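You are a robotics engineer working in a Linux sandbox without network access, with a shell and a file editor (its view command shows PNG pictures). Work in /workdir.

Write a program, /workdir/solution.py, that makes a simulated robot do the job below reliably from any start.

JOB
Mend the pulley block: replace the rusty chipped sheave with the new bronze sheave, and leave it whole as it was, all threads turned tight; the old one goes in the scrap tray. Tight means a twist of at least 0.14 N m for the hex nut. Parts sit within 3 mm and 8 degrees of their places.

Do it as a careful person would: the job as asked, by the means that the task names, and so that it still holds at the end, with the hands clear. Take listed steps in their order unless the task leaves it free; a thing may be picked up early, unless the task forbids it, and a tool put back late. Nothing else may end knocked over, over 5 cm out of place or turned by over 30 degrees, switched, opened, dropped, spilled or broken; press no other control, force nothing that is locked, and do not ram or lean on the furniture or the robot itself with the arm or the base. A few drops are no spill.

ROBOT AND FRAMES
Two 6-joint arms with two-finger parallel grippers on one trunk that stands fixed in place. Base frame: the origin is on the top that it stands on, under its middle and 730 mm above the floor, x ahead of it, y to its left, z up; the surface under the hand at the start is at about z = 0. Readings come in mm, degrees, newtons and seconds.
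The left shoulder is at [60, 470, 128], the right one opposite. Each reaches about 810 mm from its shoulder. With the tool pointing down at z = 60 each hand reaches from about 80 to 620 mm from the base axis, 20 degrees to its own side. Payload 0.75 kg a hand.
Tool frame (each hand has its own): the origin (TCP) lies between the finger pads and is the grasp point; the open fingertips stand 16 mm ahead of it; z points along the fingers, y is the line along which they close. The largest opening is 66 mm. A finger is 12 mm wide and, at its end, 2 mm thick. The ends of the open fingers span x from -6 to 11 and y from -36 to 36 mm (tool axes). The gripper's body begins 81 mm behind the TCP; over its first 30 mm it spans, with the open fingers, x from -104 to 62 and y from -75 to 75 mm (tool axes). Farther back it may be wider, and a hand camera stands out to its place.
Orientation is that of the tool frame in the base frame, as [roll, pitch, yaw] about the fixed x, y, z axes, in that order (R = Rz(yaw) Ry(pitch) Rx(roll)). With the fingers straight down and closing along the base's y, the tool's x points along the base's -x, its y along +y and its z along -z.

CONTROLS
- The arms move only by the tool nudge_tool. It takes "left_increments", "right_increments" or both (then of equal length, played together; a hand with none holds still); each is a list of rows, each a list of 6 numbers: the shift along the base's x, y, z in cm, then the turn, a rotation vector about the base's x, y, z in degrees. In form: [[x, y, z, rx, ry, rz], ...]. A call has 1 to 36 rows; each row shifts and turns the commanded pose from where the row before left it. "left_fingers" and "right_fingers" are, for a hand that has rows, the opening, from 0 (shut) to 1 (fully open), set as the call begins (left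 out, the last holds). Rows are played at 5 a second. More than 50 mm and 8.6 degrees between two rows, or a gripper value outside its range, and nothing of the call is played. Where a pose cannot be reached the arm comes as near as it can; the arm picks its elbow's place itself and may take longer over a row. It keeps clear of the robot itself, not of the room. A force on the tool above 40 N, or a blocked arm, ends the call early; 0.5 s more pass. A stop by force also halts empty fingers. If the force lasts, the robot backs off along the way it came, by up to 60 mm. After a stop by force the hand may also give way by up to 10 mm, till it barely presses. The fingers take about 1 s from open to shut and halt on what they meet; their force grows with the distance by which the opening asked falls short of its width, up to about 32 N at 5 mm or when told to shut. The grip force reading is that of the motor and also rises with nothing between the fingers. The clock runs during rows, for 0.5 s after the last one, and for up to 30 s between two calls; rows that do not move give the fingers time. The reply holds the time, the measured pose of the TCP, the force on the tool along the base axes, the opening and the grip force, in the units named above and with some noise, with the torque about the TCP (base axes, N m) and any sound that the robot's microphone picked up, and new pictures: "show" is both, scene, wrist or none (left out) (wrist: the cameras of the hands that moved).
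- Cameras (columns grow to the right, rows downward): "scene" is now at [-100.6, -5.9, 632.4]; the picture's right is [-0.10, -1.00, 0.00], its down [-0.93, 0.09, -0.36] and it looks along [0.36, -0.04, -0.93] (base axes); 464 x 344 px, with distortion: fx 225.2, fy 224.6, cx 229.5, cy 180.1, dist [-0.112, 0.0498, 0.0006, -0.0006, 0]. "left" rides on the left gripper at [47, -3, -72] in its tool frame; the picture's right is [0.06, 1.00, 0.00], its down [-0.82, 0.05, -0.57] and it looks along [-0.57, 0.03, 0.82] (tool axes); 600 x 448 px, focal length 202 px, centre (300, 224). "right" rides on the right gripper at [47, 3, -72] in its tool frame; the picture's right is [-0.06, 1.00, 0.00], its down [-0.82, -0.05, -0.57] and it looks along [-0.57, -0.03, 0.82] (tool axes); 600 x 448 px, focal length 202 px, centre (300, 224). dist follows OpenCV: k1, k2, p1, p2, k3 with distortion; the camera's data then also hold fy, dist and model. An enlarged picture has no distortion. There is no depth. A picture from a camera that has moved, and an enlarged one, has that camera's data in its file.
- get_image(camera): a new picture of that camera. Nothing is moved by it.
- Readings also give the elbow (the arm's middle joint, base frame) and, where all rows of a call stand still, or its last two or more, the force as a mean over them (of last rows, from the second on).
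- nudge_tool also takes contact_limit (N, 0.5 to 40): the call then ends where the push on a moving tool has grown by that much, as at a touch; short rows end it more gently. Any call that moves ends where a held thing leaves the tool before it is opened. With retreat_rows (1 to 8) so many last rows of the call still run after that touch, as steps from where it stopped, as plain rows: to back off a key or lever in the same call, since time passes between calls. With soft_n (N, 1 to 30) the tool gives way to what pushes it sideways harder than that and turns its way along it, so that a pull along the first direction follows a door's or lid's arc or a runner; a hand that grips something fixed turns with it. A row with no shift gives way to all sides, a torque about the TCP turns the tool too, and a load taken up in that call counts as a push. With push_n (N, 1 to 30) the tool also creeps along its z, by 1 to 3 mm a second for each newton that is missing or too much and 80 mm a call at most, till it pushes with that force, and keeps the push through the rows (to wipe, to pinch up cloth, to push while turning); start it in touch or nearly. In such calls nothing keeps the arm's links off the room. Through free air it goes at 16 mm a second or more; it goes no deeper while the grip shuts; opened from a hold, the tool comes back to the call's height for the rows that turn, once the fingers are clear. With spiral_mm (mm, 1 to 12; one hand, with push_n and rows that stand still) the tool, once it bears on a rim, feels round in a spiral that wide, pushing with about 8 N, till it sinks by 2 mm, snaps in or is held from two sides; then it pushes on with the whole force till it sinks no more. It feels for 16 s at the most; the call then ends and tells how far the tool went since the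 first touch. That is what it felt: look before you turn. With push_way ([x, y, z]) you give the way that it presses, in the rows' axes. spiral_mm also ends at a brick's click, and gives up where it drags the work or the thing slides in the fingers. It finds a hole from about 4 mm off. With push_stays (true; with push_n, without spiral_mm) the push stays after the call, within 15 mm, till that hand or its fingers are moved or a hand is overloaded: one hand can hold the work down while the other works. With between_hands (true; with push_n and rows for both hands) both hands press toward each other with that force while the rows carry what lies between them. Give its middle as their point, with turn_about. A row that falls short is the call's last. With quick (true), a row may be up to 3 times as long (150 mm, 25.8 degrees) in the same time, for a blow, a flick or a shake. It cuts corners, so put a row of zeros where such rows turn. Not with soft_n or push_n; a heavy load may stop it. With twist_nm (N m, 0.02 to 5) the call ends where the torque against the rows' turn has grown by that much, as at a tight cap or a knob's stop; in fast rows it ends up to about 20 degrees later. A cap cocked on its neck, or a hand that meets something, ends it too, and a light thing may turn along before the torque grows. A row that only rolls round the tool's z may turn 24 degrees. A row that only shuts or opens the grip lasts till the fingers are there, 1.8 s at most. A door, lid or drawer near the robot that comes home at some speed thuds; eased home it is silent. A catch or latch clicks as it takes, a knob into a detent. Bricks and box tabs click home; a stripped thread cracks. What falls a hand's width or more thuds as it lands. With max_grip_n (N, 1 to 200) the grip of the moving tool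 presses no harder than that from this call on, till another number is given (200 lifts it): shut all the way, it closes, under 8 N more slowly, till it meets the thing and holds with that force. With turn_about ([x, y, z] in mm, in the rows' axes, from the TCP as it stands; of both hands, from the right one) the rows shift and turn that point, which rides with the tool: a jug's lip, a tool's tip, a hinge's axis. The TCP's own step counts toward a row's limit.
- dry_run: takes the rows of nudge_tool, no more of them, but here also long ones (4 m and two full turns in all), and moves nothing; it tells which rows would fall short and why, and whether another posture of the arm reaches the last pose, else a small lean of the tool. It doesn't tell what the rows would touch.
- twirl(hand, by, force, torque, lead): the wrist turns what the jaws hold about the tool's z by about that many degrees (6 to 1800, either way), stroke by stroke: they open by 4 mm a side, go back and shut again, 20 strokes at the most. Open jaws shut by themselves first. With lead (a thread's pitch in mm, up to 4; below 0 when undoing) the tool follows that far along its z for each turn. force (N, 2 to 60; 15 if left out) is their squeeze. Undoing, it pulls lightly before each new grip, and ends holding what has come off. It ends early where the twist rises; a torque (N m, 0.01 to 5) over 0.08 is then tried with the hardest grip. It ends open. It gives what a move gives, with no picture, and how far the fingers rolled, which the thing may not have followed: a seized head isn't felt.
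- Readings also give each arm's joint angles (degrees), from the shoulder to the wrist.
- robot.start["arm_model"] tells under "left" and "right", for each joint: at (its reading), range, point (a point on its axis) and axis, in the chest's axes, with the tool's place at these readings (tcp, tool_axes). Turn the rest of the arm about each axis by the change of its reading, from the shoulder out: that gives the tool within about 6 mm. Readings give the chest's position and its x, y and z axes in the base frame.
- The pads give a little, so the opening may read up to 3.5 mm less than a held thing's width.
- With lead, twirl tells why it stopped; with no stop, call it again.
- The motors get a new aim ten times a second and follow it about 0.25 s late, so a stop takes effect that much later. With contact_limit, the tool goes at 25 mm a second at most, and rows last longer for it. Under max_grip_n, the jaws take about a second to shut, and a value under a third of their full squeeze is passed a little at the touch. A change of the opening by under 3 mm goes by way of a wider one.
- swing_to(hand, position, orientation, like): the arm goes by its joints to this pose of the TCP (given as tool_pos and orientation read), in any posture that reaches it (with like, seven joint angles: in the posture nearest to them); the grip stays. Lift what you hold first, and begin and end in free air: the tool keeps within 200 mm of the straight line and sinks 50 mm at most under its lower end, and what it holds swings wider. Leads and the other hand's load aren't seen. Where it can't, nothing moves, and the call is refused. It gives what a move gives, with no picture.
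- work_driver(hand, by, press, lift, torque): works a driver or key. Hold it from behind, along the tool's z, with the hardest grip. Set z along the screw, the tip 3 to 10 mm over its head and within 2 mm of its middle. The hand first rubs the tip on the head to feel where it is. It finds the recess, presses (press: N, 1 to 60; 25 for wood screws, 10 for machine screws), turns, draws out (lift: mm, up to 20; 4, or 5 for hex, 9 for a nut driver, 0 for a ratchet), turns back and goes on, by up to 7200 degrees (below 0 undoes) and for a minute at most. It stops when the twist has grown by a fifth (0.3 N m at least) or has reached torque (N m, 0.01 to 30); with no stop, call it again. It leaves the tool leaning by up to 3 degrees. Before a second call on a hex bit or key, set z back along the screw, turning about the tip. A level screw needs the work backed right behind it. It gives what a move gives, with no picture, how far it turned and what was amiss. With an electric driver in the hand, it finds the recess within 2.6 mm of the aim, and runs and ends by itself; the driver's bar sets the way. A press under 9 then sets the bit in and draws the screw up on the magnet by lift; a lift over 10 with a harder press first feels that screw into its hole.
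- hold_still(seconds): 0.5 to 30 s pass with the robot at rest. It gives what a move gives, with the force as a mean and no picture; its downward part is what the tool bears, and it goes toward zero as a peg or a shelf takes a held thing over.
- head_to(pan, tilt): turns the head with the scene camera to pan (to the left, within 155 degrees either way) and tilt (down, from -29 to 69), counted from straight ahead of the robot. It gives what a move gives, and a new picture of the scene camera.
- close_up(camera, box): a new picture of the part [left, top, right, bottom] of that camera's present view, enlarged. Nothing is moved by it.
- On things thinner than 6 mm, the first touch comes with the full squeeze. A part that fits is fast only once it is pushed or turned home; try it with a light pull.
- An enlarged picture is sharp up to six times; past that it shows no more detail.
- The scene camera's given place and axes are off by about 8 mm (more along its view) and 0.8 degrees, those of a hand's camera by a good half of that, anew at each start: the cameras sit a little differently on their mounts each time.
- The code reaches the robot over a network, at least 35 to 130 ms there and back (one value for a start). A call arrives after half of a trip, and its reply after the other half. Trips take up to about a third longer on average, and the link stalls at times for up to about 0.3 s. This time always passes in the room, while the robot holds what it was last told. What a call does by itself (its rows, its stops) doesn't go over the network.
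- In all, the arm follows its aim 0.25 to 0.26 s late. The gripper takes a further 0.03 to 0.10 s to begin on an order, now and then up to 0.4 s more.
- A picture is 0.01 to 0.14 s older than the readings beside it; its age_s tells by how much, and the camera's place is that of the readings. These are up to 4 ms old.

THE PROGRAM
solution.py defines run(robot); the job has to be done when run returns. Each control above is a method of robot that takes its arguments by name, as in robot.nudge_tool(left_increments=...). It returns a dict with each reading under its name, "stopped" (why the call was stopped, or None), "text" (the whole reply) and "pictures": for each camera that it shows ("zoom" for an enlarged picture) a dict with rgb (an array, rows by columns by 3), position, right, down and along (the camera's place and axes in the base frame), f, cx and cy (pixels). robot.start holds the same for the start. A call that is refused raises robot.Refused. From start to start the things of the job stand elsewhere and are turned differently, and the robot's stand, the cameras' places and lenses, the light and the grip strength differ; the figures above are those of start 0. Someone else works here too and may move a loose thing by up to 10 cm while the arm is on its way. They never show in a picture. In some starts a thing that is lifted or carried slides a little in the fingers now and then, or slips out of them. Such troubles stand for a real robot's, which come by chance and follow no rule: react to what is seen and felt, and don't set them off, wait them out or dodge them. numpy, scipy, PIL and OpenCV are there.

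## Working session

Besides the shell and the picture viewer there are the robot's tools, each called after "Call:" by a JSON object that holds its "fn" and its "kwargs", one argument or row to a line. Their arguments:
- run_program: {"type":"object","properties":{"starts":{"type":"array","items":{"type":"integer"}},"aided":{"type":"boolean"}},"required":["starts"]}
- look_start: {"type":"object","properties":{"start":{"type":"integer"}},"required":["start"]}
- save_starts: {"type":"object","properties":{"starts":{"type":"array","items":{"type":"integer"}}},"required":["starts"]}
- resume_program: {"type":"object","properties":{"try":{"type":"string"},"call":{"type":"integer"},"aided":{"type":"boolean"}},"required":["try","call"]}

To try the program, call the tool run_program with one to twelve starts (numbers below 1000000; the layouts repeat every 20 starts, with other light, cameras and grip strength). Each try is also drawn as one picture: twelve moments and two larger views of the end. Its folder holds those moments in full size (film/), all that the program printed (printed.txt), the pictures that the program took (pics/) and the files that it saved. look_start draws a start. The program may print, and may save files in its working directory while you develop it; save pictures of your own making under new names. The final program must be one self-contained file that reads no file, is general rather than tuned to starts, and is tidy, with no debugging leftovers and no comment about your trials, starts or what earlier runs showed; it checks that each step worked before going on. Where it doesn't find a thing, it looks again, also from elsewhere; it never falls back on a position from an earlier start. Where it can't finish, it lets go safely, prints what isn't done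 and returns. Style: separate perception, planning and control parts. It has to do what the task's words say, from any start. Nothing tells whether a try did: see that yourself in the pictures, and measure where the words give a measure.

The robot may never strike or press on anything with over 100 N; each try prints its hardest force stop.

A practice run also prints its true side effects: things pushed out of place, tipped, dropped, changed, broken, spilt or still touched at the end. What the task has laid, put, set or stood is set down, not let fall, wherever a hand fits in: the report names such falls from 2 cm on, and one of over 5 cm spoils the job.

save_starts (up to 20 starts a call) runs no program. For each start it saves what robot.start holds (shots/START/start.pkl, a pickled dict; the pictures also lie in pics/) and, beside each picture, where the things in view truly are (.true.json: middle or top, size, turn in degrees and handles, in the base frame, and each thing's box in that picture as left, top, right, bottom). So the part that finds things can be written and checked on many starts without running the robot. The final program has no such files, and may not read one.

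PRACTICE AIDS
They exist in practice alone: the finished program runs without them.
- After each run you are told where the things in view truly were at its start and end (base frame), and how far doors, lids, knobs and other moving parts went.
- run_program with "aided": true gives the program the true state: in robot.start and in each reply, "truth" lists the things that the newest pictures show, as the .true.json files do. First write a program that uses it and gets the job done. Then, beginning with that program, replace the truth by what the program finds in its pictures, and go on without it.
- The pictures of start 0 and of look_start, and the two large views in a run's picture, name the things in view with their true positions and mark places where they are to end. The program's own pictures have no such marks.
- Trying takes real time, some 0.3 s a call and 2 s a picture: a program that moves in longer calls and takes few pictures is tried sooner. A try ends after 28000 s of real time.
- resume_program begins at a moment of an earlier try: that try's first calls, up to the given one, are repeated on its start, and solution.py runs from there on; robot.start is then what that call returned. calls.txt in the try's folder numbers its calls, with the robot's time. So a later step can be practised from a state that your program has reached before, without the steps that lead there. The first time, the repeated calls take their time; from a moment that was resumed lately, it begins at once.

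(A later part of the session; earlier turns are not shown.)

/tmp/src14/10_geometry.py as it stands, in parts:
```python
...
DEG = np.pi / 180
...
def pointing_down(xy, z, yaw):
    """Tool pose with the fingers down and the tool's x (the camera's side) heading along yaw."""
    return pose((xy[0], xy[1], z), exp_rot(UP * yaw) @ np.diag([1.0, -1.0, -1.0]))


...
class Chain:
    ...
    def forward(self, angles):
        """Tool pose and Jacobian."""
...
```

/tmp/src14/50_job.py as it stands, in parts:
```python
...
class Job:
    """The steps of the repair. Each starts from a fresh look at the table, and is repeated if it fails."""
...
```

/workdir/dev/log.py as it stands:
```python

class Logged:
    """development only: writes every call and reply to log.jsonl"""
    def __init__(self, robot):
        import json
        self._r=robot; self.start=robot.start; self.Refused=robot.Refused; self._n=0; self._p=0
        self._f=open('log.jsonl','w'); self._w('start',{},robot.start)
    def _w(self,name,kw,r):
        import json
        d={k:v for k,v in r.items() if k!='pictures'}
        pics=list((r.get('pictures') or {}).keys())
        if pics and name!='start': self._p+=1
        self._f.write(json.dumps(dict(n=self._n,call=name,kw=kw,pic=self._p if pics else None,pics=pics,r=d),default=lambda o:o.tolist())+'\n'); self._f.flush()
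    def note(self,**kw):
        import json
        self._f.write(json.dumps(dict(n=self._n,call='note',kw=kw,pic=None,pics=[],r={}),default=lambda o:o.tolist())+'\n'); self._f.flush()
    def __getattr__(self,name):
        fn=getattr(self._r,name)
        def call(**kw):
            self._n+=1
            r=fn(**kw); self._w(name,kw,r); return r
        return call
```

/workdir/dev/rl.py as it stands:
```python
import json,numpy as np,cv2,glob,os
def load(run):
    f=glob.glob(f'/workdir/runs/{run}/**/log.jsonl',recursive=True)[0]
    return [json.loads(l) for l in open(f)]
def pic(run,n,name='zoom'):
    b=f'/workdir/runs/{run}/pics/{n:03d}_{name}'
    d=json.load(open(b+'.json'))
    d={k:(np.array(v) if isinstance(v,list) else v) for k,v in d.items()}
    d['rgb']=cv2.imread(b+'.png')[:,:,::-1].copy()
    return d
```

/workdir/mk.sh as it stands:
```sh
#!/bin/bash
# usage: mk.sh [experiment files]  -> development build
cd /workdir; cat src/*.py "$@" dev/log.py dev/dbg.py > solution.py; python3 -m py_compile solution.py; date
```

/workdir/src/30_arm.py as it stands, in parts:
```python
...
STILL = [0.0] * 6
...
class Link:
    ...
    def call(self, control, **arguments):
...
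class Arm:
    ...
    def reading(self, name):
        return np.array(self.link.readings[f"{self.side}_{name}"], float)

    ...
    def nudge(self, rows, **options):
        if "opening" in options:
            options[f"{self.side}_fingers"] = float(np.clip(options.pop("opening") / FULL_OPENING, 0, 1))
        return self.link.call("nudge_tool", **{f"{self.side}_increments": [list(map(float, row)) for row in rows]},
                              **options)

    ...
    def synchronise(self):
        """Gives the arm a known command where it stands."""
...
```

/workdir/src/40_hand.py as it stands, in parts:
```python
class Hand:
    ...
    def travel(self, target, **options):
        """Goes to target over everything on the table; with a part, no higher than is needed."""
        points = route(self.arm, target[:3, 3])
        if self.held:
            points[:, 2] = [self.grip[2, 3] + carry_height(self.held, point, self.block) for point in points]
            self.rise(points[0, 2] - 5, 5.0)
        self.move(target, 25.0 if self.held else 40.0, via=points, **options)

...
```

```bash
cd /workdir && grep -v -E '^goal| fit ' runs/016_start28/out.txt | cut -c1-190 | sed -n 1,175p
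```

```text
   [3] l move to [300. 390. 220.] err [1.3 2.  1.4] [ 0.  -0.1 -0.2] F [ 2.5 -0.3  1.8] w 66.0 
   [4] r move to [ 300. -390.  220.] err [ 0.7  2.  -0.6] [ 0.  -0.   0.1] F [3.3 1.2 1.7] w 66.0 
STEP take off the first nut 7.2
   [6] survey [('pulley block', (411.0, -80.0, 81))] missing []
   [7] r move to [418.  -34.6  88. ] err [ 1.3 -2.2 -1.3] [ 0.  -0.1  0. ] F [8.1 9.7 1.8] w 66.0 
   [9] look pulley block at [409.2 -63. ] 82.6 moved [-1.8 17.1] 1.4 tool z 89.8 tilt 4.2
   [10] r move to [416.9 -34.5  73.1] err [ 1.1 -0.2  0.6] [ 0.  -0.1  0.1] F [ 0.1  0.3 -1.4] w 31.9 
   [11] look pulley block at [411.3 -80.8] 83.2 moved [ 0.3 -0.7] 0.6 tool z 73.7 tilt 0.2
lift 0.0 -0.361328491132781
   [12] nut turn -30.0
   [13] r trim err [-2.  -2.2 -1. ] [ 1.  -1.7 -0.5] dq [  0.3   -4.1    8.01  -0.48  -5.8  -29.18] sag [-0.   0.1 -0.4  0.1  0.3 -0.1]
   [14] r move to [416.7 -35.1  59.6] err [-0.1 -0.4  3.4] [-0.1 -0.   0.2] F [ -9.4 -11.6  -2.7] w 31.9 
   [15] look pulley block at [412.  -80.9] 83.1 moved [ 0.7 -0.1] -0.1 tool z 63.2 tilt 0.2
   [16] r trim err [-1.3 -1.  -3.1] [-0.1 -0.   0.2] dq [-0.02 -0.29  1.84  0.07 -1.46 -0.1 ] sag [-0.   0.3 -0.6  0.   0.4  0.2]
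   [17] r trim err [-0.2  0.7  2.3] [ 0.4 -0.3  0. ] dq [-0.   -0.   -1.04  0.09  0.48  0.21] sag [-0.   0.3 -0.4 -0.1  0.3  0.2]
   [18] r trim err [-0.6 -1.9 -0.7] [-0.3 -0.2  0.1] dq [ 0.01 -0.06  0.71 -0.4  -0.03 -0.02] sag [-0.   0.3 -0.5  0.1  0.1  0.2]
   [19] r trim err [-1.  -1.2 -1.4] [-0.1 -0.1  0.1] dq [ 0.01 -0.03  0.19  0.19 -0.29  0.01] sag [-0.   0.4 -0.7  0.1  0.1  0.2]
   [20] r trim err [0.6 0.9 3. ] [ 0.4 -0.6  0. ] dq [-0.01  0.07 -0.98  0.02  0.23  0.01] sag [-0.   0.3 -0.3  0.1 -0.   0.2]
   [21] r trim err [-0.7 -0.7 -1.6] [ 0.1 -0.2  0. ] dq [-0.02 -0.07  1.01  0.08 -0.41 -0.02] sag [-0.   0.4 -0.6  0.   0.1  0.2]
   [22] r trim err [-0.2 -0.5 -2.7] [ 0.1 -0.4  0. ] dq [ 0.03 -0.03  0.28 -0.18 -0.4   0.02] sag [-0.   0.4 -0.9  0.1  0.3  0.2]
   [23] r trim err [0.5 0.4 2.8] [ 0.4 -0.5  0. ] dq [-0.03  0.02 -1.11  0.09  0.78 -0.  ] sag [-0.   0.4 -0.6  0.1  0.1  0.2]
   [24] r trim err [1.7 1.2 5. ] [ 0.7 -0.7 -0.1] dq [-0.08  0.02 -0.44  0.11  0.05 -0.  ] sag [ 0.   0.4 -0.1  0.  -0.1  0.2]
   [25] r trim err [ 0.6  0.2 -0.6] [ 0.5 -0.4 -0.1] dq [ 0.02 -0.11  1.27  0.02 -0.84 -0.  ] sag [ 0.   0.4 -0.3  0.1  0.2  0.2]
stroke True 0.04 58.9 107.5 -0.099 12.1
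stroke True 0.99 60.2 -165.4 0.041 12.1
   [31] look pulley block at [411.8 -80.8] 83.4 moved [-0.2  0. ] 0.2 tool z 61.3 tilt 0.7
lift 0.9874346193402408 -0.14330418898317987
   [32] nut turn 14.5
recentre [-0.99 -0.16 -1.65] [-0.45  0.51 -0.69]
   [34] r trim err [-0.8 -0.6 -0.8] [ 0.3 -0.1 -0. ] dq [0.02 0.01 0.36 0.12 0.25 0.01] sag [ 0.   0.4 -0.4  0.1  0.1  0.2]
   [35] r trim err [-0.4 -0.2  0.3] [ 0.3 -0.2  0. ] dq [ 0.01  0.04 -0.27 -0.05  0.11 -0.  ] sag [ 0.   0.4 -0.3  0.1  0.   0.2]
stroke True 1.04 61.1 -165.6 -0.019 12.1
stroke True 2.08 63.7 -165.7 -0.009 12.1
stroke True 3.12 63.1 -165.5 0.01 12.1
   [48] look pulley block at [411.5 -80.2] 83.5 moved [-0.3  0.6] 0.1 tool z 62.7 tilt 0.7
lift 3.119472258379014 3.8246211751947783
   [49] nut turn 14.5
recentre [ 0.35  0.11 -1.36] [-0.64  0.38 -0.92]
stroke True 4.86 64.3 -165.4 0.001 12.1
stroke True 5.9 66.9 -165.4 0.02 12.1
While trying to take off the first nut: the fingers did not shut on the first nut.
   [62] r move to [417.7 -33.7  80. ] err [-0.9 -0.2 -3.3] [-0.1  0.2  0. ] F [ 9.3 12.5  2.4] w 44.0 
   [63] r move to [416.8 -33.9  80. ] err [ 0.2 -0.  -1. ] [-0. -0.  0.] F [ -9.3 -11.3  -5. ] w 44.0 
   [64] r move to [ 300. -390.  220.] err [1.8 0.5 1.5] [ 0.2 -0.1 -0.2] F [2.  1.8 2.4] w 44.0 
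STEP take off the first nut 111.3
   [66] survey [('pulley block', (411.0, -79.0, 81))] missing []
   [67] r move to [418.2 -33.6  88. ] err [ 1.3 -0.   0.4] [-0.1 -0.2  0.1] F [4.3 5.3 1.1] w 66.0 
   [68] look pulley block at [412.3 -79.6] 82.8 moved [ 1.3 -0.5] 1.9 tool z 88.4 tilt 0.1
   [69] r move to [416.7 -33.4  76.9] err [-0.2 -0.4 -3.8] [-0.1  0.2 -0.1] F [-1.8 -1.4 -1.8] w 31.9 
   [70] look pulley block at [411.  -79.2] 82.7 moved [-0.  -0.2] -0.1 tool z 73.0 tilt 0.2
lift 5.902665047213086 5.863950837310213
   [71] nut turn 15.3
   [72] r move to [416.8 -33.6  63.4] err [-1.1 -0.   0.2] [ 0.2 -0.1  0.1] F [-3.  -3.2 -1. ] w 31.9 
   [73] look pulley block at [411.1 -79.1] 82.7 moved [0.1 0.1] -0.0 tool z 63.7 tilt 0.2
   [74] r trim err [-1.  -0.2  0.1] [ 0.1 -0.2  0.1] dq [ 0.01  0.03 -0.01 -0.09 -0.01  0.  ] sag [ 0.1  0.3 -0.3  0.   0.1  0.2]
   [75] r trim err [0.3 0.4 0.7] [ 0.3 -0.5 -0.1] dq [-0.02 -0.01 -0.09 -0.12 -0.29  0.19] sag [ 0.1  0.3 -0.3  0.   0.2  0.1]
   [76] r trim err [ 0.  -0.3  1.1] [ 0.1 -0.4  0. ] dq [ 0.01  0.01 -0.09 -0.09  0.3  -0.1 ] sag [ 0.1  0.3 -0.2  0.1  0.   0.1]
   [77] r trim err [0.1 0.2 3.2] [ 0.2 -0.5 -0. ] dq [ 0.02  0.   -0.41  0.01  0.28  0.04] sag [ 0.   0.3  0.2  0.1 -0.3  0.1]
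   [78] r trim err [0.  0.2 0.5] [ 0.2 -0.5 -0.1] dq [ 0.01  0.    0.51 -0.   -0.5   0.08] sag [ 0.   0.3  0.2  0.1 -0.3  0. ]
stroke True 5.9 64.1 122.5 -0.041 12.1
stroke True 6.9 64.9 -165.5 -0.01 12.1
   [84] look pulley block at [411.1 -79.2] 82.8 moved [-0.  -0.1] 0.1 tool z 64.3 tilt 0.5
lift 6.904862829099029 6.945567745322606
   [85] nut turn 15.0
recentre [0.22 0.13 0.11] [-0.17  0.42 -1.01]
stroke True 7.5 69.5 -165.6 -0.06 12.1
   [90] look pulley block at [411.1 -79.2] 83.1 moved [0. 0.] 0.2 tool z 65.9 tilt 0.7
While trying to take off the first nut: the first nut is not seen on its stud.
   [94] r move to [416.7 -33.7  80. ] err [-0.5  0.1 -4.8] [-0.1  0.1  0. ] F [10.5 12.8  2.8] w 34.1 
   [95] r move to [416.1 -33.6  80. ] err [-0.1  0.1 -1. ] [-0.1 -0.  -0. ] F [ -8.5 -11.2  -3.2] w 34.1 
   [96] r move to [ 300. -390.  220.] err [ 2.6  1.3 -1.3] [0.2 0.2 0.2] F [4.8 2.6 1.8] w 34.1 
STEP take off the first nut 158.7
   [98] survey [('pulley block', (411.0, -79.0, 81))] missing []
   [99] r move to [418.  -33.6  88. ] err [ 1.4 -1.  -0.8] [-0.4  0.2  0.1] F [ 9.6 12.4  2.8] w 66.0 
   [100] look pulley block at [410.5 -79.2] 83.1 moved [-0.3 -0.2] 2.1 tool z 86.8 tilt 0.5
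   [101] r move to [416.3 -33.4  78.5] err [-0.4  0.2 -2.7] [-0.   0.   0.1] F [-1.8 -1.8 -2.8] w 31.9 
   [102] look pulley block at [411.5 -78.6] 83.0 moved [0.8 0.4] -0.1 tool z 76.4 tilt 0.1
While trying to take off the first nut: the first nut is not seen on its stud.
   [104] r move to [416.3 -32.9  80. ] err [-0.3 -0.7  0.1] [-0.2  0.   0. ] F [ -8.4 -10.7  -4.4] w 31.9 
   [105] r move to [ 300. -390.  220.] err [ 0.6 -0.3  1.2] [ 0.3 -0.5  0.2] F [3.1 1.5 1.7] w 31.9 
STEP take off the first nut 170.6
   [107] survey [('pulley block', (411.0, -79.0, 81))] missing []
   [108] r move to [417.9 -33.6  88. ] err [0.8 0.5 8.4] [ 0.3 -0.4  0.1] F [-12.9 -14.3  -3.4] w 66.0 
   [109] look pulley block at [411.6 -78.8] 83.1 moved [0.8 0.3] 2.1 tool z 96.1 tilt 0.5
   [110] r move to [416.3 -33.4  78.5] err [-1.  -0.6 -0.6] [-0.2 -0.  -0.1] F [ -8.9 -12.2  -4. ] w 31.9 
   [111] look pulley block at [410.9 -78.8] 83.0 moved [0.1 0.2] -0.1 tool z 78.0 tilt 0.2
While trying to take off the first nut: the first nut is not seen on its stud.
   [113] r move to [ 300. -390.  220.] err [-0.4 -0.6 -0.4] [ 0.3 -0.2  0.1] F [3.2 2.  2. ] w 31.9 
STEP take off the first nut 181.2
   [115] survey [('pulley block', (411.0, -79.0, 81))] missing []
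   [116] r move to [418.  -33.6  88. ] err [-2.1  4.1  0.9] [-0.1 -0.1 -0.1] F [-1.5 -2.1 -1.8] w 66.0 
   [117] look pulley block at [410.9 -78.8] 83.2 moved [0.2 0.2] 2.2 tool z 88.8 tilt 0.1
   [118] r move to [416.2 -33.4  78.5] err [-0.7  0.9 -4.1] [-0.3  0.2  0. ] F [-4.1 -4.6 -3.1] w 31.9 
   [119] look pulley block at [410.9 -79.1] 83.0 moved [ 0.2 -0. ] -0.2 tool z 74.5 tilt 0.3
While trying to take off the first nut: the first nut is not seen on its stud.
   [123] r move to [415.3 -33.5  80. ] err [-1.5 -1.5 -7.2] [-0.5  0.4  0. ] F [ 5.5  6.9 -0.7] w 44.0 
   [124] r move to [413.8 -35.   80. ] err [-1.2 -1.7 -6.4] [-0.5  0.4 -0. ] F [-3.5 -3.8 -4.6] w 44.0 
   [125] r move to [ 300. -390.  220.] err [-1.6 -0.1 -3.3] [ 0.3 -0.3  0.1] F [1.5 2.4 0.5] w 44.0 
Not done: take off the first nut; take off the second nut; take off the upper cheek; put the rusty sheave in the scrap tray; put on the bronze sheave; put on the upper cheek; screw the first
cpu 6.5
```

```bash
cd /workdir && cat dev/calls.py; python3 dev/calls.py 016_start28 26 62 right | cut -c1-220;  python3 dev/calls.py 016_start28 78 93 right | cut -c1-220
```

```text
import sys; sys.path.insert(0,'/workdir/dev')
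from rl import *
run,a,b=sys.argv[1],int(sys.argv[2]),int(sys.argv[3]); side=sys.argv[4] if len(sys.argv)>4 else 'right'
for e in load(run):
    r=e['r']
    if a<=e['n']<=b and 'clock' in r:
        kw=e['kw']; rows=kw.get(side+'_increments')
        print(e['n'],e['call'][:5],np.round(np.sum(rows,0),1) if rows else '',{k:round(v,2) for k,v in kw.items() if isinstance(v,(int,float))},r['clock'],r[side+'_tool_pos'],'j6',r[side+'_joint angles'][6],'w',r[side+'_gripper_width'],r[side+'_grip_force'],'F',r[side+'_wrist_force'],'M',r[side+'_wrist_torque'])
26 nudge [0. 0. 0. 0. 0. 0.] {'right_fingers': 0.0} 41.8 [421.2, -26.9, 56.7] j6 119.0 w 12.1 33.1 F [-1.8, -2.4, 0.2] M [-0.02, -0.08, 0.02]
27 nudge [ 0.   0.   0.  -0.7  0.3 12. ] {} 43.4 [420.9, -27.0, 56.6] j6 107.5 w 12.1 32.6 F [11.7, 15.1, 6.1] M [-0.24, 0.11, -0.1]
28 nudge [  0.    0.    0.  -16.8   6.4 272.6] {} 46.4 [420.2, -27.1, 57.9] j6 -165.4 w 12.1 33.2 F [-12.5, -17.2, -0.8] M [0.25, -0.16, 0.04]
29 nudge [0. 0. 0. 0. 0. 0.] {'right_fingers': 0.33} 47.4 [420.3, -27.0, 58.4] j6 -166.2 w 22.0 0.2 F [-8.5, -10.6, -1.8] M [0.05, -0.07, 0.01]
30 nudge [   0.     0.     0.    18.4   -7.  -299.3] {} 50.8 [421.0, -27.1, 59.1] j6 133.5 w 22.0 0.0 F [-9.8, -12.7, -3.9] M [0.18, -0.13, 0.05]
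33 nudge [0. 0. 0. 0. 0. 0.] {'right_fingers': 0.48} 52.2 [421.1, -26.4, 58.7] j6 133.9 w 31.9 0.1 F [6.4, 10.2, 3.4] M [-0.2, 0.12, 0.02]
34 nudge [-0.1 -0.   0.   0.   0.1 -0. ] {} 54.1 [419.4, -27.7, 56.7] j6 133.9 w 31.9 0.0 F [0.7, 0.9, 1.1] M [-0.11, 0.04, -0.02]
35 nudge [ 0.   0.   0.1  0.1 -0.   0. ] {} 56.0 [419.8, -27.4, 57.7] j6 133.9 w 31.9 0.1 F [-4.6, -5.8, -1.1] M [-0.03, -0.08, -0.04]
36 nudge [0. 0. 0. 0. 0. 0.] {'right_fingers': 0.0} 57.2 [419.8, -27.3, 57.8] j6 133.9 w 12.1 33.4 F [-5.9, -7.2, -0.4] M [0.12, -0.19, -0.02]
37 nudge [  0.    0.    0.  -18.    6.7 299.5] {} 60.6 [419.2, -27.1, 58.9] j6 -165.6 w 12.1 32.4 F [-7.6, -9.3, 0.8] M [0.11, -0.15, -0.02]
38 nudge [0. 0. 0. 0. 0. 0.] {'right_fingers': 0.33} 61.6 [419.4, -26.9, 59.3] j6 -166.3 w 22.0 0.1 F [-9.3, -11.6, -3.8] M [0.12, -0.17, 0.0]
39 nudge [   0.     0.     0.    18.    -6.7 -299.4] {} 64.9 [420.4, -26.2, 61.5] j6 133.4 w 22.0 0.0 F [-0.8, -1.9, -0.2] M [0.03, 0.04, 0.01]
40 nudge [0. 0. 0. 0. 0. 0.] {'right_fingers': 0.0} 66.1 [419.9, -25.8, 60.9] j6 133.8 w 12.1 33.0 F [7.2, 10.0, 3.6] M [-0.18, 0.13, 0.03]
41 nudge [  0.    0.    0.  -18.    6.7 299.4] {} 69.5 [421.9, -25.5, 61.5] j6 -165.7 w 12.1 33.4 F [2.3, 2.8, 0.0] M [-0.03, -0.02, -0.01]
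42 nudge [0. 0. 0. 0. 0. 0.] {'right_fingers': 0.33} 70.6 [421.4, -25.6, 61.4] j6 -166.2 w 22.0 0.1 F [-2.1, -2.0, -0.3] M [0.19, -0.21, 0.02]
43 nudge [   0.     0.     0.    18.    -6.7 -299.4] {} 73.8 [420.3, -27.1, 60.4] j6 133.1 w 22.0 0.1 F [6.1, 7.2, 2.4] M [-0.2, 0.1, -0.03]
44 nudge [0. 0. 0. 0. 0. 0.] {'right_fingers': 0.0} 74.9 [420.3, -26.8, 59.5] j6 133.9 w 12.1 33.2 F [6.5, 7.2, 2.8] M [-0.18, 0.15, 0.02]
45 nudge [ 0.000e+00  0.000e+00  1.000e-01 -1.800e+01  6.700e+00  2.994e+02] {} 78.3 [419.1, -26.8, 60.9] j6 -165.5 w 12.1 32.9 F [-10.9, -14.5, -7.1] M [0.21, -0.13, 0.01]
46 nudge [0. 0. 0. 0. 0. 0.] {'right_fingers': 0.33} 79.7 [419.3, -26.6, 61.2] j6 -165.9 w 22.0 0.0 F [-8.5, -10.2, -2.2] M [0.13, -0.12, 0.0]
47 nudge [   0.     0.     0.    18.    -6.7 -299.4] {} 82.9 [419.2, -26.7, 60.5] j6 133.2 w 22.0 0.0 F [7.3, 9.8, 2.8] M [-0.22, 0.1, 0.01]
50 nudge [0. 0. 0. 0. 0. 0.] {'right_fingers': 0.0} 84.3 [419.2, -26.5, 60.2] j6 133.8 w 12.1 32.9 F [7.9, 10.9, 4.1] M [-0.19, 0.18, -0.01]
51 nudge [ 0.000e+00  0.000e+00  1.000e-01 -1.800e+01  6.700e+00  2.994e+02] {} 87.8 [418.6, -26.8, 62.1] j6 -165.4 w 12.1 33.2 F [-12.9, -14.9, -7.8] M [0.23, -0.19, 0.0]
52 nudge [0. 0. 0. 0. 0. 0.] {'right_fingers': 0.33} 88.8 [419.8, -26.3, 64.6] j6 -166.3 w 22.0 0.0 F [-11.6, -13.4, -3.1] M [0.26, -0.09, 0.03]
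53 nudge [   0.     0.     0.    18.    -6.7 -299.4] {} 92.0 [420.3, -26.3, 64.4] j6 133.1 w 22.0 0.0 F [-2.0, -2.9, 0.2] M [0.03, -0.06, 0.0]
54 nudge [0. 0. 0. 0. 0. 0.] {'right_fingers': 0.0} 93.0 [419.8, -26.0, 64.4] j6 133.9 w 12.1 33.5 F [-5.6, -6.7, 0.6] M [0.11, -0.05, 0.01]
55 nudge [ 0.000e+00  0.000e+00  1.000e-01 -1.800e+01  6.700e+00  2.994e+02] {} 96.5 [420.0, -26.4, 64.6] j6 -165.4 w 12.1 33.4 F [-5.6, -7.7, -0.1] M [0.2, -0.08, 0.02]
56 nudge [0. 0. 0. 0. 0. 0.] {'right_fingers': 0.33} 97.5 [420.2, -26.4, 64.7] j6 -165.8 w 22.0 0.0 F [-6.1, -8.8, -2.9] M [0.18, -0.05, -0.02]
57 nudge [   0.     0.     0.    18.    -6.7 -299.4] {} 100.7 [420.6, -26.0, 66.4] j6 133.2 w 22.0 0.0 F [-7.3, -9.4, -1.7] M [0.09, 0.0, 0.02]
58 nudge [0. 0. 0. 0. 0. 0.] {'right_fingers': 0.0} 102.0 [420.6, -25.7, 67.0] j6 133.6 w 0.0 25.5 F [-1.7, -1.5, 0.7] M [-0.13, 0.19, -0.01]
59 nudge [0. 0. 0. 0. 0. 0.] {'right_fingers': 0.48} 103.2 [420.7, -25.7, 66.9] j6 133.7 w 31.9 0.1 F [-4.0, -4.7, -1.0] M [0.08, -0.09, 0.04]
60 nudge [ 0.1  0.1  0.6  0.6 -0.5  0.2] {} 104.0 [420.7, -25.6, 66.9] j6 133.7 w 31.9 0.0 F [-2.9, -2.1, -2.1] M [0.1, -0.16, -0.02]
61 nudge [0. 0. 0. 0. 0. 0.] {'right_fingers': 0.67} 105.0 [420.7, -25.6, 67.1] j6 133.7 w 44.0 0.1 F [-3.4, -3.4, -2.0] M [0.16, -0.2, -0.02]
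62 nudge [-0.  -0.   1.1  0.1  0.  -0.1] {} 106.5 [419.8, -25.8, 74.5] j6 133.7 w 44.0 0.0 F [9.3, 12.5, 2.4] M [-0.15, 0.13, 0.0]
78 nudge [-0.  -0.  -0.2 -0.   0.   0. ] {} 129.3 [421.1, -25.8, 61.7] j6 134.3 w 31.9 0.0 F [-10.5, -12.5, -3.2] M [0.12, -0.16, 0.02]
79 nudge [0. 0. 0. 0. 0. 0.] {'right_fingers': 0.0} 130.6 [421.0, -25.6, 61.9] j6 134.3 w 12.1 33.3 F [-3.2, -3.2, 0.2] M [0.02, -0.04, 0.0]
80 nudge [ 0.   0.   0.  -0.7  0.3 12. ] {} 132.2 [420.9, -25.7, 61.9] j6 122.5 w 12.1 32.7 F [3.9, 5.5, 3.9] M [0.04, 0.13, -0.04]
81 nudge [ 0.000e+00  0.000e+00  1.000e-01 -1.790e+01  8.200e+00  2.876e+02] {} 135.7 [421.0, -25.7, 62.7] j6 -165.5 w 12.1 33.0 F [2.0, 2.3, 2.1] M [-0.08, 0.13, -0.01]
82 nudge [0. 0. 0. 0. 0. 0.] {'right_fingers': 0.33} 136.7 [421.2, -25.4, 62.6] j6 -166.0 w 22.0 0.2 F [7.7, 9.0, 2.5] M [-0.23, 0.06, -0.07]
83 nudge [   0.     0.     0.    18.6   -8.6 -299.3] {} 140.0 [420.6, -26.3, 62.2] j6 133.4 w 22.0 0.0 F [-2.9, -4.2, -1.2] M [-0.07, 0.07, 0.01]
86 nudge [0. 0. 0. 0. 0. 0.] {'right_fingers': 0.0} 141.4 [420.7, -26.2, 62.3] j6 133.7 w 12.1 33.1 F [-6.2, -8.4, 0.3] M [0.14, -0.22, 0.03]
87 nudge [ 0.000e+00  0.000e+00  1.000e-01 -1.860e+01  8.600e+00  2.993e+02] {} 145.1 [421.7, -24.9, 67.3] j6 -165.6 w 12.1 33.0 F [0.8, 1.3, 1.8] M [-0.08, 0.14, -0.06]
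88 nudge [0. 0. 0. 0. 0. 0.] {'right_fingers': 0.33} 146.3 [421.8, -24.9, 67.2] j6 -165.7 w 22.0 0.0 F [-1.2, -2.4, 1.1] M [-0.1, 0.15, -0.03]
89 nudge [   0.     0.     0.    18.6   -8.6 -299.3] {} 149.5 [420.8, -25.5, 63.7] j6 133.0 w 22.0 0.1 F [3.0, 4.4, 0.8] M [0.14, -0.06, -0.02]
92 nudge [-0.   0.   0.1  0.1 -0.   1. ] {} 151.0 [421.0, -26.2, 62.9] j6 133.4 w 22.0 0.3 F [7.7, 8.8, 4.2] M [-0.22, 0.09, -0.04]
93 nudge [0. 0. 0. 0. 0. 0.] {'right_fingers': 0.52} 152.0 [420.7, -26.2, 62.0] j6 133.1 w 34.1 0.1 F [2.7, 3.2, 0.4] M [0.02, 0.01, -0.03]
```

```bash
cd /workdir && grep -E '^goal|trim err' runs/016_start28/out.txt | cut -c1-260 | sed -n 1,40p
```

```text
goal 52.18 53.29 34.58 -4.02 93.39 149.08 52.46 49.32 42.19 -4.44 87.65 119.67 1.0 -1.0 1.0 1.0 -1.0 -1.0 -0.02 0.03 -0.15 0.02 0.3 0.06 0.12 1.26 0.44 0.17 0.28 0.15 0.0
   [13] r trim err [-2.  -2.2 -1. ] [ 1.  -1.7 -0.5] dq [  0.3   -4.1    8.01  -0.48  -5.8  -29.18] sag [-0.   0.1 -0.4  0.1  0.3 -0.1]
goal 52.22 52.79 37.57 -3.87 90.87 118.91 52.22 52.79 38.26 -3.87 90.05 119.1 0.0 0.0 1.0 0.0 -1.0 1.0 -0.03 0.15 -0.18 0.08 0.09 0.01 0.12 1.26 0.44 0.17 0.28 0.15 0.0
   [16] r trim err [-1.3 -1.  -3.1] [-0.1 -0.   0.2] dq [-0.02 -0.29  1.84  0.07 -1.46 -0.1 ] sag [-0.   0.3 -0.6  0.   0.4  0.2]
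goal 52.2 52.5 39.41 -3.8 89.41 118.81 52.2 52.5 38.81 -3.88 89.61 119.0 0.0 0.0 1.0 1.0 1.0 1.0 -0.02 0.31 -0.62 0.04 0.44 0.17 0.12 1.26 0.44 0.17 0.28 0.15 0.0
   [17] r trim err [-0.2  0.7  2.3] [ 0.4 -0.3  0. ] dq [-0.   -0.   -1.04  0.09  0.48  0.21] sag [-0.   0.3 -0.4 -0.1  0.3  0.2]
goal 52.2 52.49 38.37 -3.71 89.89 119.02 52.2 52.49 38.83 -3.87 89.58 119.02 0.0 0.0 1.0 1.0 1.0 0.0 -0.02 0.31 -0.38 -0.06 0.28 0.16 0.12 1.26 0.44 0.17 0.28 0.15 0.0
   [18] r trim err [-0.6 -1.9 -0.7] [-0.3 -0.2  0.1] dq [ 0.01 -0.06  0.71 -0.4  -0.03 -0.02] sag [-0.   0.3 -0.5  0.1  0.1  0.2]
goal 52.2 52.43 39.08 -4.1 89.86 118.99 52.2 52.43 38.92 -3.89 89.51 118.99 0.0 0.0 1.0 1.0 1.0 0.0 -0.02 0.34 -0.52 0.07 0.13 0.17 0.12 1.25 0.44 0.17 0.28 0.15 0.0
   [19] r trim err [-1.  -1.2 -1.4] [-0.1 -0.1  0.1] dq [ 0.01 -0.03  0.19  0.19 -0.29  0.01] sag [-0.   0.4 -0.7  0.1  0.1  0.2]
goal 52.21 52.4 39.27 -3.91 89.57 119.0 52.21 52.4 38.94 -3.91 89.57 119.0 0.0 0.0 1.0 0.0 0.0 0.0 -0.03 0.36 -0.71 0.08 0.1 0.17 0.12 1.26 0.44 0.17 0.28 0.15 0.0
   [20] r trim err [0.6 0.9 3. ] [ 0.4 -0.6  0. ] dq [-0.01  0.07 -0.98  0.02  0.23  0.01] sag [-0.   0.3 -0.3  0.1 -0.   0.2]
goal 52.2 52.47 38.29 -3.88 89.8 119.02 52.2 52.47 38.86 -3.88 89.55 119.02 0.0 0.0 1.0 0.0 1.0 0.0 -0.02 0.32 -0.35 0.07 -0.03 0.16 0.12 1.26 0.44 0.17 0.28 0.15 0.0
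   [21] r trim err [-0.7 -0.7 -1.6] [ 0.1 -0.2  0. ] dq [-0.02 -0.07  1.01  0.08 -0.41 -0.02] sag [-0.   0.4 -0.6  0.   0.1  0.2]
goal 52.18 52.41 39.29 -3.81 89.39 118.99 52.18 52.41 39.02 -3.81 89.39 118.99 0.0 0.0 1.0 0.0 0.0 0.0 -0.01 0.36 -0.58 0.02 0.06 0.17 0.12 1.26 0.44 0.17 0.28 0.15 0.0
   [22] r trim err [-0.2 -0.5 -2.7] [ 0.1 -0.4  0. ] dq [ 0.03 -0.03  0.28 -0.18 -0.4   0.02] sag [-0.   0.4 -0.9  0.1  0.3  0.2]
goal 52.21 52.38 39.57 -3.99 88.99 119.01 52.21 52.38 39.04 -3.99 89.41 119.01 0.0 0.0 1.0 0.0 1.0 0.0 -0.03 0.37 -0.89 0.12 0.28 0.16 0.12 1.26 0.44 0.17 0.28 0.15 0.0
   [23] r trim err [0.5 0.4 2.8] [ 0.4 -0.5  0. ] dq [-0.03  0.02 -1.11  0.09  0.78 -0.  ] sag [-0.   0.4 -0.6  0.1  0.1  0.2]
goal 52.19 52.4 38.46 -3.9 89.77 119.01 52.19 52.4 39.0 -3.9 89.44 119.01 0.0 0.0 1.0 0.0 1.0 0.0 -0.02 0.36 -0.57 0.08 0.09 0.16 0.12 1.26 0.44 0.17 0.28 0.15 0.0
   [24] r trim err [1.7 1.2 5. ] [ 0.7 -0.7 -0.1] dq [-0.08  0.02 -0.44  0.11  0.05 -0.  ] sag [ 0.   0.4 -0.1  0.  -0.1  0.2]
goal 52.1 52.42 38.02 -3.79 89.82 119.01 52.1 52.42 38.96 -3.62 89.47 119.01 0.0 0.0 1.0 1.0 1.0 0.0 0.03 0.35 -0.13 0.02 -0.12 0.17 0.12 1.26 0.44 0.17 0.28 0.15 0.0
   [25] r trim err [ 0.6  0.2 -0.6] [ 0.5 -0.4 -0.1] dq [ 0.02 -0.11  1.27  0.02 -0.84 -0.  ] sag [ 0.   0.4 -0.3  0.1  0.2  0.2]
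goal 52.15 52.16 39.2 -3.7 89.03 133.91 52.15 52.16 39.44 -3.61 89.18 133.91 0.0 0.0 1.0 1.0 1.0 0.0 0.02 0.41 -0.31 0.1 0.15 0.17 0.12 1.26 0.44 0.17 0.28 0.15 0.0
   [34] r trim err [-0.8 -0.6 -0.8] [ 0.3 -0.1 -0. ] dq [0.02 0.01 0.36 0.12 0.25 0.01] sag [ 0.   0.4 -0.4  0.1  0.1  0.2]
goal 52.17 52.17 39.56 -3.57 89.28 133.92 52.17 52.17 39.39 -3.57 89.28 133.92 0.0 0.0 1.0 0.0 0.0 0.0 0.01 0.4 -0.37 0.08 0.1 0.16 0.12 1.26 0.44 0.17 0.28 0.15 0.0
   [35] r trim err [-0.4 -0.2  0.3] [ 0.3 -0.2  0. ] dq [ 0.01  0.04 -0.27 -0.05  0.11 -0.  ] sag [ 0.   0.4 -0.3  0.1  0.   0.2]
goal 52.22 52.99 37.08 -3.59 91.08 134.1 52.22 52.99 37.08 -3.81 90.88 134.1 0.0 0.0 0.0 1.0 1.0 0.0 0.06 0.3 -0.34 0.11 0.23 0.16 0.12 1.26 0.44 0.17 0.28 0.15 0.0
   [74] r trim err [-1.  -0.2  0.1] [ 0.1 -0.2  0.1] dq [ 0.01  0.03 -0.01 -0.09 -0.01  0.  ] sag [ 0.1  0.3 -0.3  0.   0.1  0.2]
goal 52.24 53.01 37.07 -3.68 91.07 134.1 52.24 53.01 37.07 -3.84 90.88 134.2 0.0 0.0 0.0 1.0 1.0 1.0 0.05 0.28 -0.34 0.04 0.13 0.16 0.12 1.26 0.44 0.17 0.28 0.15 0.0
   [75] r trim err [0.3 0.4 0.7] [ 0.3 -0.5 -0.1] dq [-0.02 -0.01 -0.09 -0.12 -0.29  0.19] sag [ 0.1  0.3 -0.3  0.   0.2  0.1]
goal 52.21 53.0 36.98 -3.8 90.78 134.29 52.21 53.0 37.15 -3.8 90.78 134.16 0.0 0.0 1.0 0.0 0.0 1.0 0.06 0.29 -0.29 0.01 0.19 0.11 0.12 1.26 0.44 0.17 0.28 0.15 0.0
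   [76] r trim err [ 0.  -0.3  1.1] [ 0.1 -0.4  0. ] dq [ 0.01  0.01 -0.09 -0.09  0.3  -0.1 ] sag [ 0.1  0.3 -0.2  0.1  0.   0.1]
goal 52.22 53.01 36.89 -3.88 91.08 134.19 52.22 53.01 37.1 -3.88 90.86 134.19 0.0 0.0 1.0 0.0 1.0 0.0 0.06 0.28 -0.15 0.06 0.02 0.09 0.12 1.26 0.44 0.17 0.28 0.15 0.0
   [77] r trim err [0.1 0.2 3.2] [ 0.2 -0.5 -0. ] dq [ 0.02  0.   -0.41  0.01  0.28  0.04] sag [ 0.   0.3  0.2  0.1 -0.3  0.1]
goal 52.24 53.01 36.48 -3.87 91.36 134.23 52.24 53.01 37.09 -3.87 90.86 134.23 0.0 0.0 1.0 0.0 1.0 0.0 0.05 0.28 0.19 0.05 -0.26 0.07 0.12 1.26 0.44 0.17 0.28 0.15 0.0
   [78] r trim err [0.  0.2 0.5] [ 0.2 -0.5 -0.1] dq [ 0.01  0.    0.51 -0.   -0.5   0.08] sag [ 0.   0.3  0.2  0.1 -0.3  0. ]
```

```bash
cd /workdir && cat > dev/ex12.py <<'EOF'

def run(robot):
    job=Job(robot); hand=job.hands[1]; arm=hand.arm
    arm.synchronise()
    for xy in (417,-35),(330,-160):
        hand.travel(pointing_down(xy,80.0,0.0))
        print('at',xy,arm.angles/DEG)
        for k in range(40):
            r=job.link.call('hold_still',seconds=0.5) if k<15 else arm.nudge([STILL])
            J=arm.chain.forward(arm.angles)[1].copy(); J[:3]/=1000
            tau=J.T@np.r_[arm.reading('wrist_force'),arm.reading('wrist_torque')]
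            print('S',k,r['clock'],arm.reading('tool_pos'),arm.reading('wrist_force'),tau)
EOF
./mk.sh dev/ex12.py
```

```text
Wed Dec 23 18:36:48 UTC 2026
```

Call:
{"fn": "run_program", "kwargs": {
  "starts": [28,8],
  "aided": true
}}

```text
start 28: the program ran to its end; ended at 84 s after 83 calls; force stops 0; side effects: none; picture: runs/017_start28/film.png
truly, at the start (base frame, mm): hook block middle [406.0, -119.0, 26.0], turned -99.0 degrees; new bronze sheave middle [301.0, 128.0, 10.0], turned -165.0 degrees; upper cheek middle [411.0, -73.0, 35.0], turned -99.0 degrees; hex nut middle [418.0, -27.0, 44.0], turned -99.0 degrees; hex nut middle [404.0, -118.0, 44.0], turned -99.0 degrees; rusty chipped sheave middle [411.0, -73.0, 17.0], turned -99.0 degrees; scrap top [184.0, -128.0, 4.0], turned -84.0 degrees; spanner middle [221.0, 39.0, 4.0], turned -5.0 degrees; scrap tray middle [184.0, -128.0, 13.0], turned -84.0 degrees; pulley block leaflet middle [631.0, -243.0, 133.0], turned -76.0 degrees
truly, at the end (base frame, mm): hook block middle [406.0, -119.0, 26.0], turned -99.0 degrees; new bronze sheave middle [301.0, 128.0, 10.0], turned -165.0 degrees; upper cheek middle [411.0, -73.0, 35.0], turned -99.0 degrees; hex nut middle [404.0, -118.0, 44.0], turned -99.0 degrees; rusty chipped sheave middle [411.0, -73.0, 17.0], turned -99.0 degrees; scrap top [184.0, -128.0, 4.0], turned -84.0 degrees; scrap tray middle [184.0, -128.0, 13.0], turned -84.0 degrees; spanner middle [221.0, 39.0, 4.0], turned -5.0 degrees; pulley block leaflet middle [631.0, -243.0, 133.0], turned -76.0 degrees

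start 8: the program ran to its end; ended at 82 s after 83 calls; force stops 0; side effects: none; picture: runs/017_start8/film.png
truly, at the start (base frame, mm): hook block middle [406.0, -119.0, 26.0], turned -99.0 degrees; new bronze sheave middle [301.0, 128.0, 10.0], turned -165.0 degrees; upper cheek middle [411.0, -73.0, 35.0], turned -99.0 degrees; hex nut middle [418.0, -27.0, 44.0], turned -99.0 degrees; hex nut middle [404.0, -118.0, 44.0], turned -99.0 degrees; rusty chipped sheave middle [411.0, -73.0, 17.0], turned -99.0 degrees; scrap top [184.0, -128.0, 4.0], turned -84.0 degrees; spanner middle [221.0, 39.0, 4.0], turned -5.0 degrees; scrap tray middle [184.0, -128.0, 13.0], turned -84.0 degrees; pulley block leaflet middle [631.0, -243.0, 133.0], turned -76.0 degrees
truly, at the end (base frame, mm): hook block middle [406.0, -119.0, 26.0], turned -99.0 degrees; new bronze sheave middle [301.0, 128.0, 10.0], turned -165.0 degrees; upper cheek middle [411.0, -73.0, 35.0], turned -99.0 degrees; hex nut middle [418.0, -27.0, 44.0], turned -99.0 degrees; hex nut middle [404.0, -118.0, 44.0], turned -99.0 degrees; rusty chipped sheave middle [411.0, -73.0, 17.0], turned -99.0 degrees; scrap top [184.0, -128.0, 4.0], turned -84.0 degrees; scrap tray middle [184.0, -128.0, 13.0], turned -84.0 degrees; spanner middle [221.0, 39.0, 4.0], turned -5.0 degrees; pulley block leaflet middle [631.0, -243.0, 133.0], turned -76.0 degrees
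```

```bash
cd /workdir && paste <(grep -E '^(S|at)' runs/017_start28/out.txt | cut -c1-110) | awk 'NR<=42 || NR%2==0' ; grep -E '^(S|at)' runs/017_start8/out.txt | cut -c1-110 | awk 'NR%4==1'
```

```text
at (417, -35) [  50.51   48.07   42.58   -0.28   89.18 -129.47]
S 0 8.3 [419.  -35.8  81.2] [ 1.   0.9 -0.7] [-0.12  0.34 -0.05 -0.06 -0.26  0.01]
S 1 9.4 [419.  -35.7  81.2] [0.7 0.4 0.4] [-0.16 -0.26 -0.27 -0.02 -0.15  0.  ]
S 2 10.5 [419.  -35.7  81.3] [ 1.2  0.8 -0.2] [-0.22  0.07 -0.2  -0.07 -0.26 -0.01]
S 3 11.6 [419.  -35.6  81.4] [0.1 1.2 0.4] [ 0.37 -0.27 -0.32  0.16 -0.19  0.02]
S 4 12.8 [419.  -35.6  81.5] [ 0.7 -0.1  0.2] [-0.32 -0.13 -0.14 -0.11 -0.08 -0.02]
S 5 13.8 [419.  -35.6  81.6] [ 1.1  0.6 -0.3] [-0.26  0.13 -0.13 -0.12 -0.22 -0.  ]
S 6 15.0 [419.  -35.6  81.6] [ 0.1  1.2 -0.2] [ 0.41  0.09 -0.12  0.17 -0.17 -0.02]
S 7 16.1 [419.4 -35.7  81.7] [ 0.7  1.2 -0.2] [ 0.15  0.04 -0.22  0.04 -0.28 -0.02]
S 8 17.2 [419.4 -35.7  81.7] [0.3 0.  0.4] [-0.15 -0.21 -0.13 -0.03 -0.01  0.02]
S 9 18.3 [419.4 -35.7  81.8] [1.2 0.9 0.1] [-0.2  -0.12 -0.32 -0.08 -0.28  0.  ]
S 10 19.5 [419.4 -35.7  81.9] [0.4 0.5 0.6] [ 0.01 -0.35 -0.29  0.02 -0.11  0.  ]
S 11 20.6 [419.4 -35.7  81.9] [0.  0.1 0.2] [ 0.04 -0.13 -0.09  0.01 -0.03  0.  ]
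S 12 21.7 [419.4 -35.7  82. ] [ 1.3  0.1 -0.6] [-0.54  0.28 -0.02 -0.21 -0.2   0.01]
S 13 22.8 [419.4 -35.6  82. ] [ 1.4  0.2 -1. ] [-0.57  0.52  0.09 -0.2  -0.21  0.03]
S 14 23.9 [419.4 -35.6  82.1] [0.2 0.1 0.2] [-0.07 -0.11 -0.09 -0.   -0.03  0.02]
S 15 24.7 [419.4 -35.6  82.1] [ 1.5 -0.5 -0.2] [-0.85  0.09 -0.05 -0.29 -0.11  0.02]
S 16 25.6 [419.4 -35.6  82.1] [0.2 0.7 0.1] [ 0.14 -0.09 -0.17  0.09 -0.14  0.02]
S 17 26.4 [419.4 -35.6  82.2] [ 0.7  0.2 -0.1] [-0.24  0.04 -0.08 -0.05 -0.11  0.01]
S 18 27.2 [419.4 -35.6  82.2] [ 0.2  1.  -0.5] [ 0.28  0.24 -0.03  0.11 -0.18 -0.01]
S 19 28.1 [419.4 -35.6  82.2] [ 1.5  1.  -0.2] [-0.33  0.07 -0.25 -0.09 -0.3   0.04]
S 20 28.9 [419.2 -35.4  82.3] [ 0.2 -0.1 -0.3] [-0.12  0.16  0.07 -0.02 -0.02  0.  ]
S 21 29.7 [419.2 -35.4  82.3] [-0.4  0.8  0.3] [ 0.47 -0.2  -0.18  0.19 -0.09 -0.01]
S 22 30.5 [419.2 -35.4  82.3] [0.4 0.8 0. ] [ 0.12 -0.04 -0.18  0.04 -0.17 -0.01]
S 23 31.3 [419.2 -35.4  82.3] [0.2 0.7 0.3] [ 0.13 -0.19 -0.22  0.05 -0.13  0.03]
S 24 32.2 [419.2 -35.4  82.4] [1.  0.8 0.6] [-0.14 -0.4  -0.44 -0.03 -0.26 -0.01]
S 25 33.0 [419.2 -35.3  82.4] [ 0.4  1.8 -0.5] [ 0.44  0.22 -0.17  0.2  -0.32  0.03]
S 26 33.8 [419.2 -35.3  82.4] [ 0.   1.2 -0.1] [ 0.43  0.02 -0.15  0.12 -0.18 -0.  ]
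S 27 34.7 [419.2 -35.3  82.4] [ 0.4 -0.2 -1. ] [-0.25  0.55  0.27 -0.09 -0.03 -0.  ]
S 28 35.5 [419.2 -35.3  82.5] [ 0.6  1.4 -0.8] [ 0.28  0.41 -0.03  0.08 -0.27 -0.04]
S 29 36.4 [419.2 -35.3  82.5] [ 0.6  0.1 -0.6] [-0.19  0.32  0.09 -0.07 -0.08 -0.03]
S 30 37.2 [419.2 -35.3  82.5] [0.8 0.8 0.2] [-0.07 -0.17 -0.29 -0.01 -0.23  0.01]
S 31 38.0 [419.2 -35.3  82.5] [0.4 0.1 0.1] [-0.12 -0.09 -0.12 -0.06 -0.09 -0.02]
S 32 38.9 [419.3 -35.3  82.6] [-2.2 -3.4 -0.7] [-0.29  0.53  0.98 -0.1   0.76  0.02]
S 33 39.7 [419.3 -35.3  82.7] [-2.4 -3.2 -1. ] [-0.14  0.69  1.05 -0.03  0.74  0.03]
S 34 40.5 [419.3 -35.2  82.8] [-1.8 -1.9 -0.6] [ 0.08  0.41  0.66 -0.02  0.48  0.02]
S 35 41.3 [419.4 -35.2  82.8] [-2.8 -2.8 -1.1] [ 0.22  0.76  1.09  0.08  0.75 -0.01]
S 36 42.1 [419.3 -35.1  82.9] [-1.6 -1.3 -1. ] [0.21 0.57 0.62 0.07 0.32 0.02]
S 37 43.0 [419.3 -35.1  82.9] [-1.3 -2.2 -0.6] [-0.23  0.39  0.63 -0.03  0.44  0.01]
S 38 43.8 [419.3 -35.1  83. ] [-1.5 -1.4 -0.2] [0.14 0.12 0.38 0.07 0.32 0.01]
S 39 44.6 [419.4 -35.1  83. ] [-1.9 -2.  -0.6] [0.11 0.43 0.7  0.06 0.51 0.  ]
at (330, -160) [  48.89   15.56   98.27    0.02   66.08 -131.18]
S 1 49.0 [ 330.9 -159.5   80. ] [3.  4.2 0.6] [ 0.21 -0.44 -1.76  0.1  -0.97  0.  ]
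S 3 51.2 [ 330.7 -159.7   80. ] [3.3 3.2 1. ] [-0.21 -0.61 -1.72 -0.01 -0.89  0.05]
S 5 53.5 [ 330.6 -159.5   80.1] [ 0.8  2.3 -0.3] [ 0.36  0.02 -0.64  0.18 -0.44  0.01]
S 7 55.7 [ 330.5 -159.7   80.1] [ 2.4  2.8 -0.9] [ 0.01  0.25 -0.88  0.01 -0.68  0.  ]
S 9 57.9 [ 330.5 -159.7   80.1] [ 1.1  2.3 -0.7] [ 0.28  0.18 -0.59  0.12 -0.48  0.  ]
S 11 60.1 [ 330.4 -159.8   80.2] [ 1.3  2.3 -0.7] [ 0.18  0.15 -0.65  0.09 -0.53  0.04]
S 13 62.5 [ 330.4 -159.9   80.2] [ 1.1  2.7 -1. ] [ 0.39  0.29 -0.61  0.18 -0.54  0.  ]
S 15 64.4 [ 330.4 -159.9   80.3] [ 2.1  2.7 -1. ] [ 0.05  0.27 -0.8   0.07 -0.66  0.03]
S 17 66.1 [ 330.4 -159.9   80.4] [ 1.7  0.9 -0.4] [-0.28  0.08 -0.47 -0.11 -0.36  0.  ]
S 19 67.8 [ 330.4 -159.9   80.5] [ 0.3  1.4 -1.1] [ 0.29  0.38 -0.11  0.13 -0.26  0.  ]
S 21 69.4 [ 330.4 -159.9   80.6] [ 0.3  0.  -0.5] [-0.11  0.21  0.09 -0.02 -0.03  0.02]
S 23 71.0 [ 330.5 -160.1   80.5] [ 1.5  1.2 -0.3] [-0.13  0.01 -0.55 -0.08 -0.4  -0.01]
S 25 72.7 [ 330.6 -160.1   80.5] [ 1.3  0.7 -0.3] [-0.19  0.03 -0.39 -0.1  -0.3  -0.02]
S 27 74.3 [ 330.6 -160.1   80.6] [ 0.1  0.6 -0.6] [ 0.12  0.19 -0.04  0.08 -0.14  0.01]
S 29 76.1 [ 330.6 -160.1   80.7] [ 0.3  0.8 -0.8] [ 0.08  0.3  -0.03  0.05 -0.15  0.04]
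S 31 77.8 [ 330.6 -160.1   80.8] [-0.1  1.1 -0.7] [ 0.32  0.25 -0.05  0.18 -0.15  0.01]
S 33 79.4 [ 330.6 -160.1   80.9] [ 0.2  0.6 -0.3] [ 0.1   0.09 -0.11  0.04 -0.12  0.  ]
S 35 81.1 [ 330.6 -160.1   80.9] [0.3 0.1 0.3] [-0.08 -0.16 -0.2  -0.03 -0.08  0.01]
S 37 82.7 [ 330.6 -160.1   81. ] [ 1.2  0.6 -0.1] [-0.2  -0.03 -0.38 -0.1  -0.26 -0.01]
S 39 84.4 [ 330.7 -160.1   81. ] [ 0.7  0.6 -0.2] [-0.05  0.03 -0.25 -0.03 -0.2   0.  ]
at (417, -35) [  50.46   48.24   41.81   -0.03   89.84 -129.43]
S 3 11.4 [418.9 -34.8  84. ] [-5.8 -5.9 -1.4] [0.36 0.93 1.84 0.19 1.42 0.05]
S 7 15.7 [418.9 -34.4  84.6] [-3.4 -4.4 -2. ] [-0.09  1.2   1.54  0.03  0.94 -0.01]
S 11 20.0 [418.9 -34.3  84.9] [-3.  -2.9 -1.8] [0.27 1.08 1.25 0.15 0.72 0.  ]
S 15 24.0 [418.9 -34.2  85. ] [-1.8 -3.1 -0.5] [-0.34  0.38  0.8  -0.1   0.66  0.01]
S 19 27.1 [419.  -34.2  85.1] [-2.1 -1.   0.1] [ 0.52 -0.02  0.34  0.21  0.37  0.04]
S 23 30.4 [418.9 -34.3  85.1] [-1.8 -1.8 -0.1] [0.1  0.11 0.47 0.06 0.45 0.04]
S 27 33.5 [418.9 -34.3  85.1] [-0.8 -0.8 -0.9] [0.05 0.47 0.41 0.03 0.14 0.01]
S 31 36.6 [418.9 -34.3  85.1] [-0.1 -0.8 -0.6] [-0.24  0.33  0.27 -0.09  0.09  0.  ]
S 35 39.9 [418.9 -34.4  85. ] [-0.8  0.2 -1. ] [0.41 0.52 0.31 0.17 0.01 0.01]
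S 39 43.2 [418.9 -34.4  85. ] [ 0.6 -0.3 -0.6] [-0.4   0.31  0.13 -0.1  -0.05  0.03]
S 2 48.5 [ 332.3 -158.    77.2] [ 2.6  3.3 -0.9] [ 0.11  0.02 -1.24  0.04 -0.97 -0.02]
S 6 52.8 [ 331.9 -158.2   77.3] [ 1.6  2.3 -1.8] [ 0.13  0.45 -0.56  0.1  -0.71  0.  ]
S 10 57.2 [ 331.8 -158.5   77.4] [ 2.3  1.9 -1. ] [-0.19  0.18 -0.76 -0.05 -0.67 -0.01]
S 14 61.5 [ 331.6 -158.5   77.7] [ 1.5  1.6 -0.6] [-0.02  0.07 -0.61  0.05 -0.51 -0.01]
S 18 64.6 [ 331.6 -158.6   77.8] [ 0.3  1.9 -1.2] [ 0.41  0.39 -0.22  0.19 -0.35  0.01]
S 22 67.8 [ 331.6 -158.7   77.9] [ 1.7  1.1 -0.5] [-0.18  0.06 -0.54 -0.06 -0.44 -0.05]
S 26 70.9 [ 331.6 -158.7   78. ] [ 0.2  0.4 -0.7] [ 0.08  0.24  0.03  0.03 -0.11 -0.03]
S 30 74.0 [ 331.6 -158.9   78.2] [ 0.7  1.2 -0.3] [ 0.12  0.02 -0.39  0.03 -0.31 -0.01]
S 34 77.3 [ 331.6 -158.9   78.3] [ 0.2  1.  -0.4] [ 0.22  0.11 -0.18  0.08 -0.18 -0.01]
S 38 80.7 [ 331.6 -158.9   78.4] [ 0.8  0.3 -0.2] [-0.2   0.02 -0.21 -0.08 -0.18  0.03]
```

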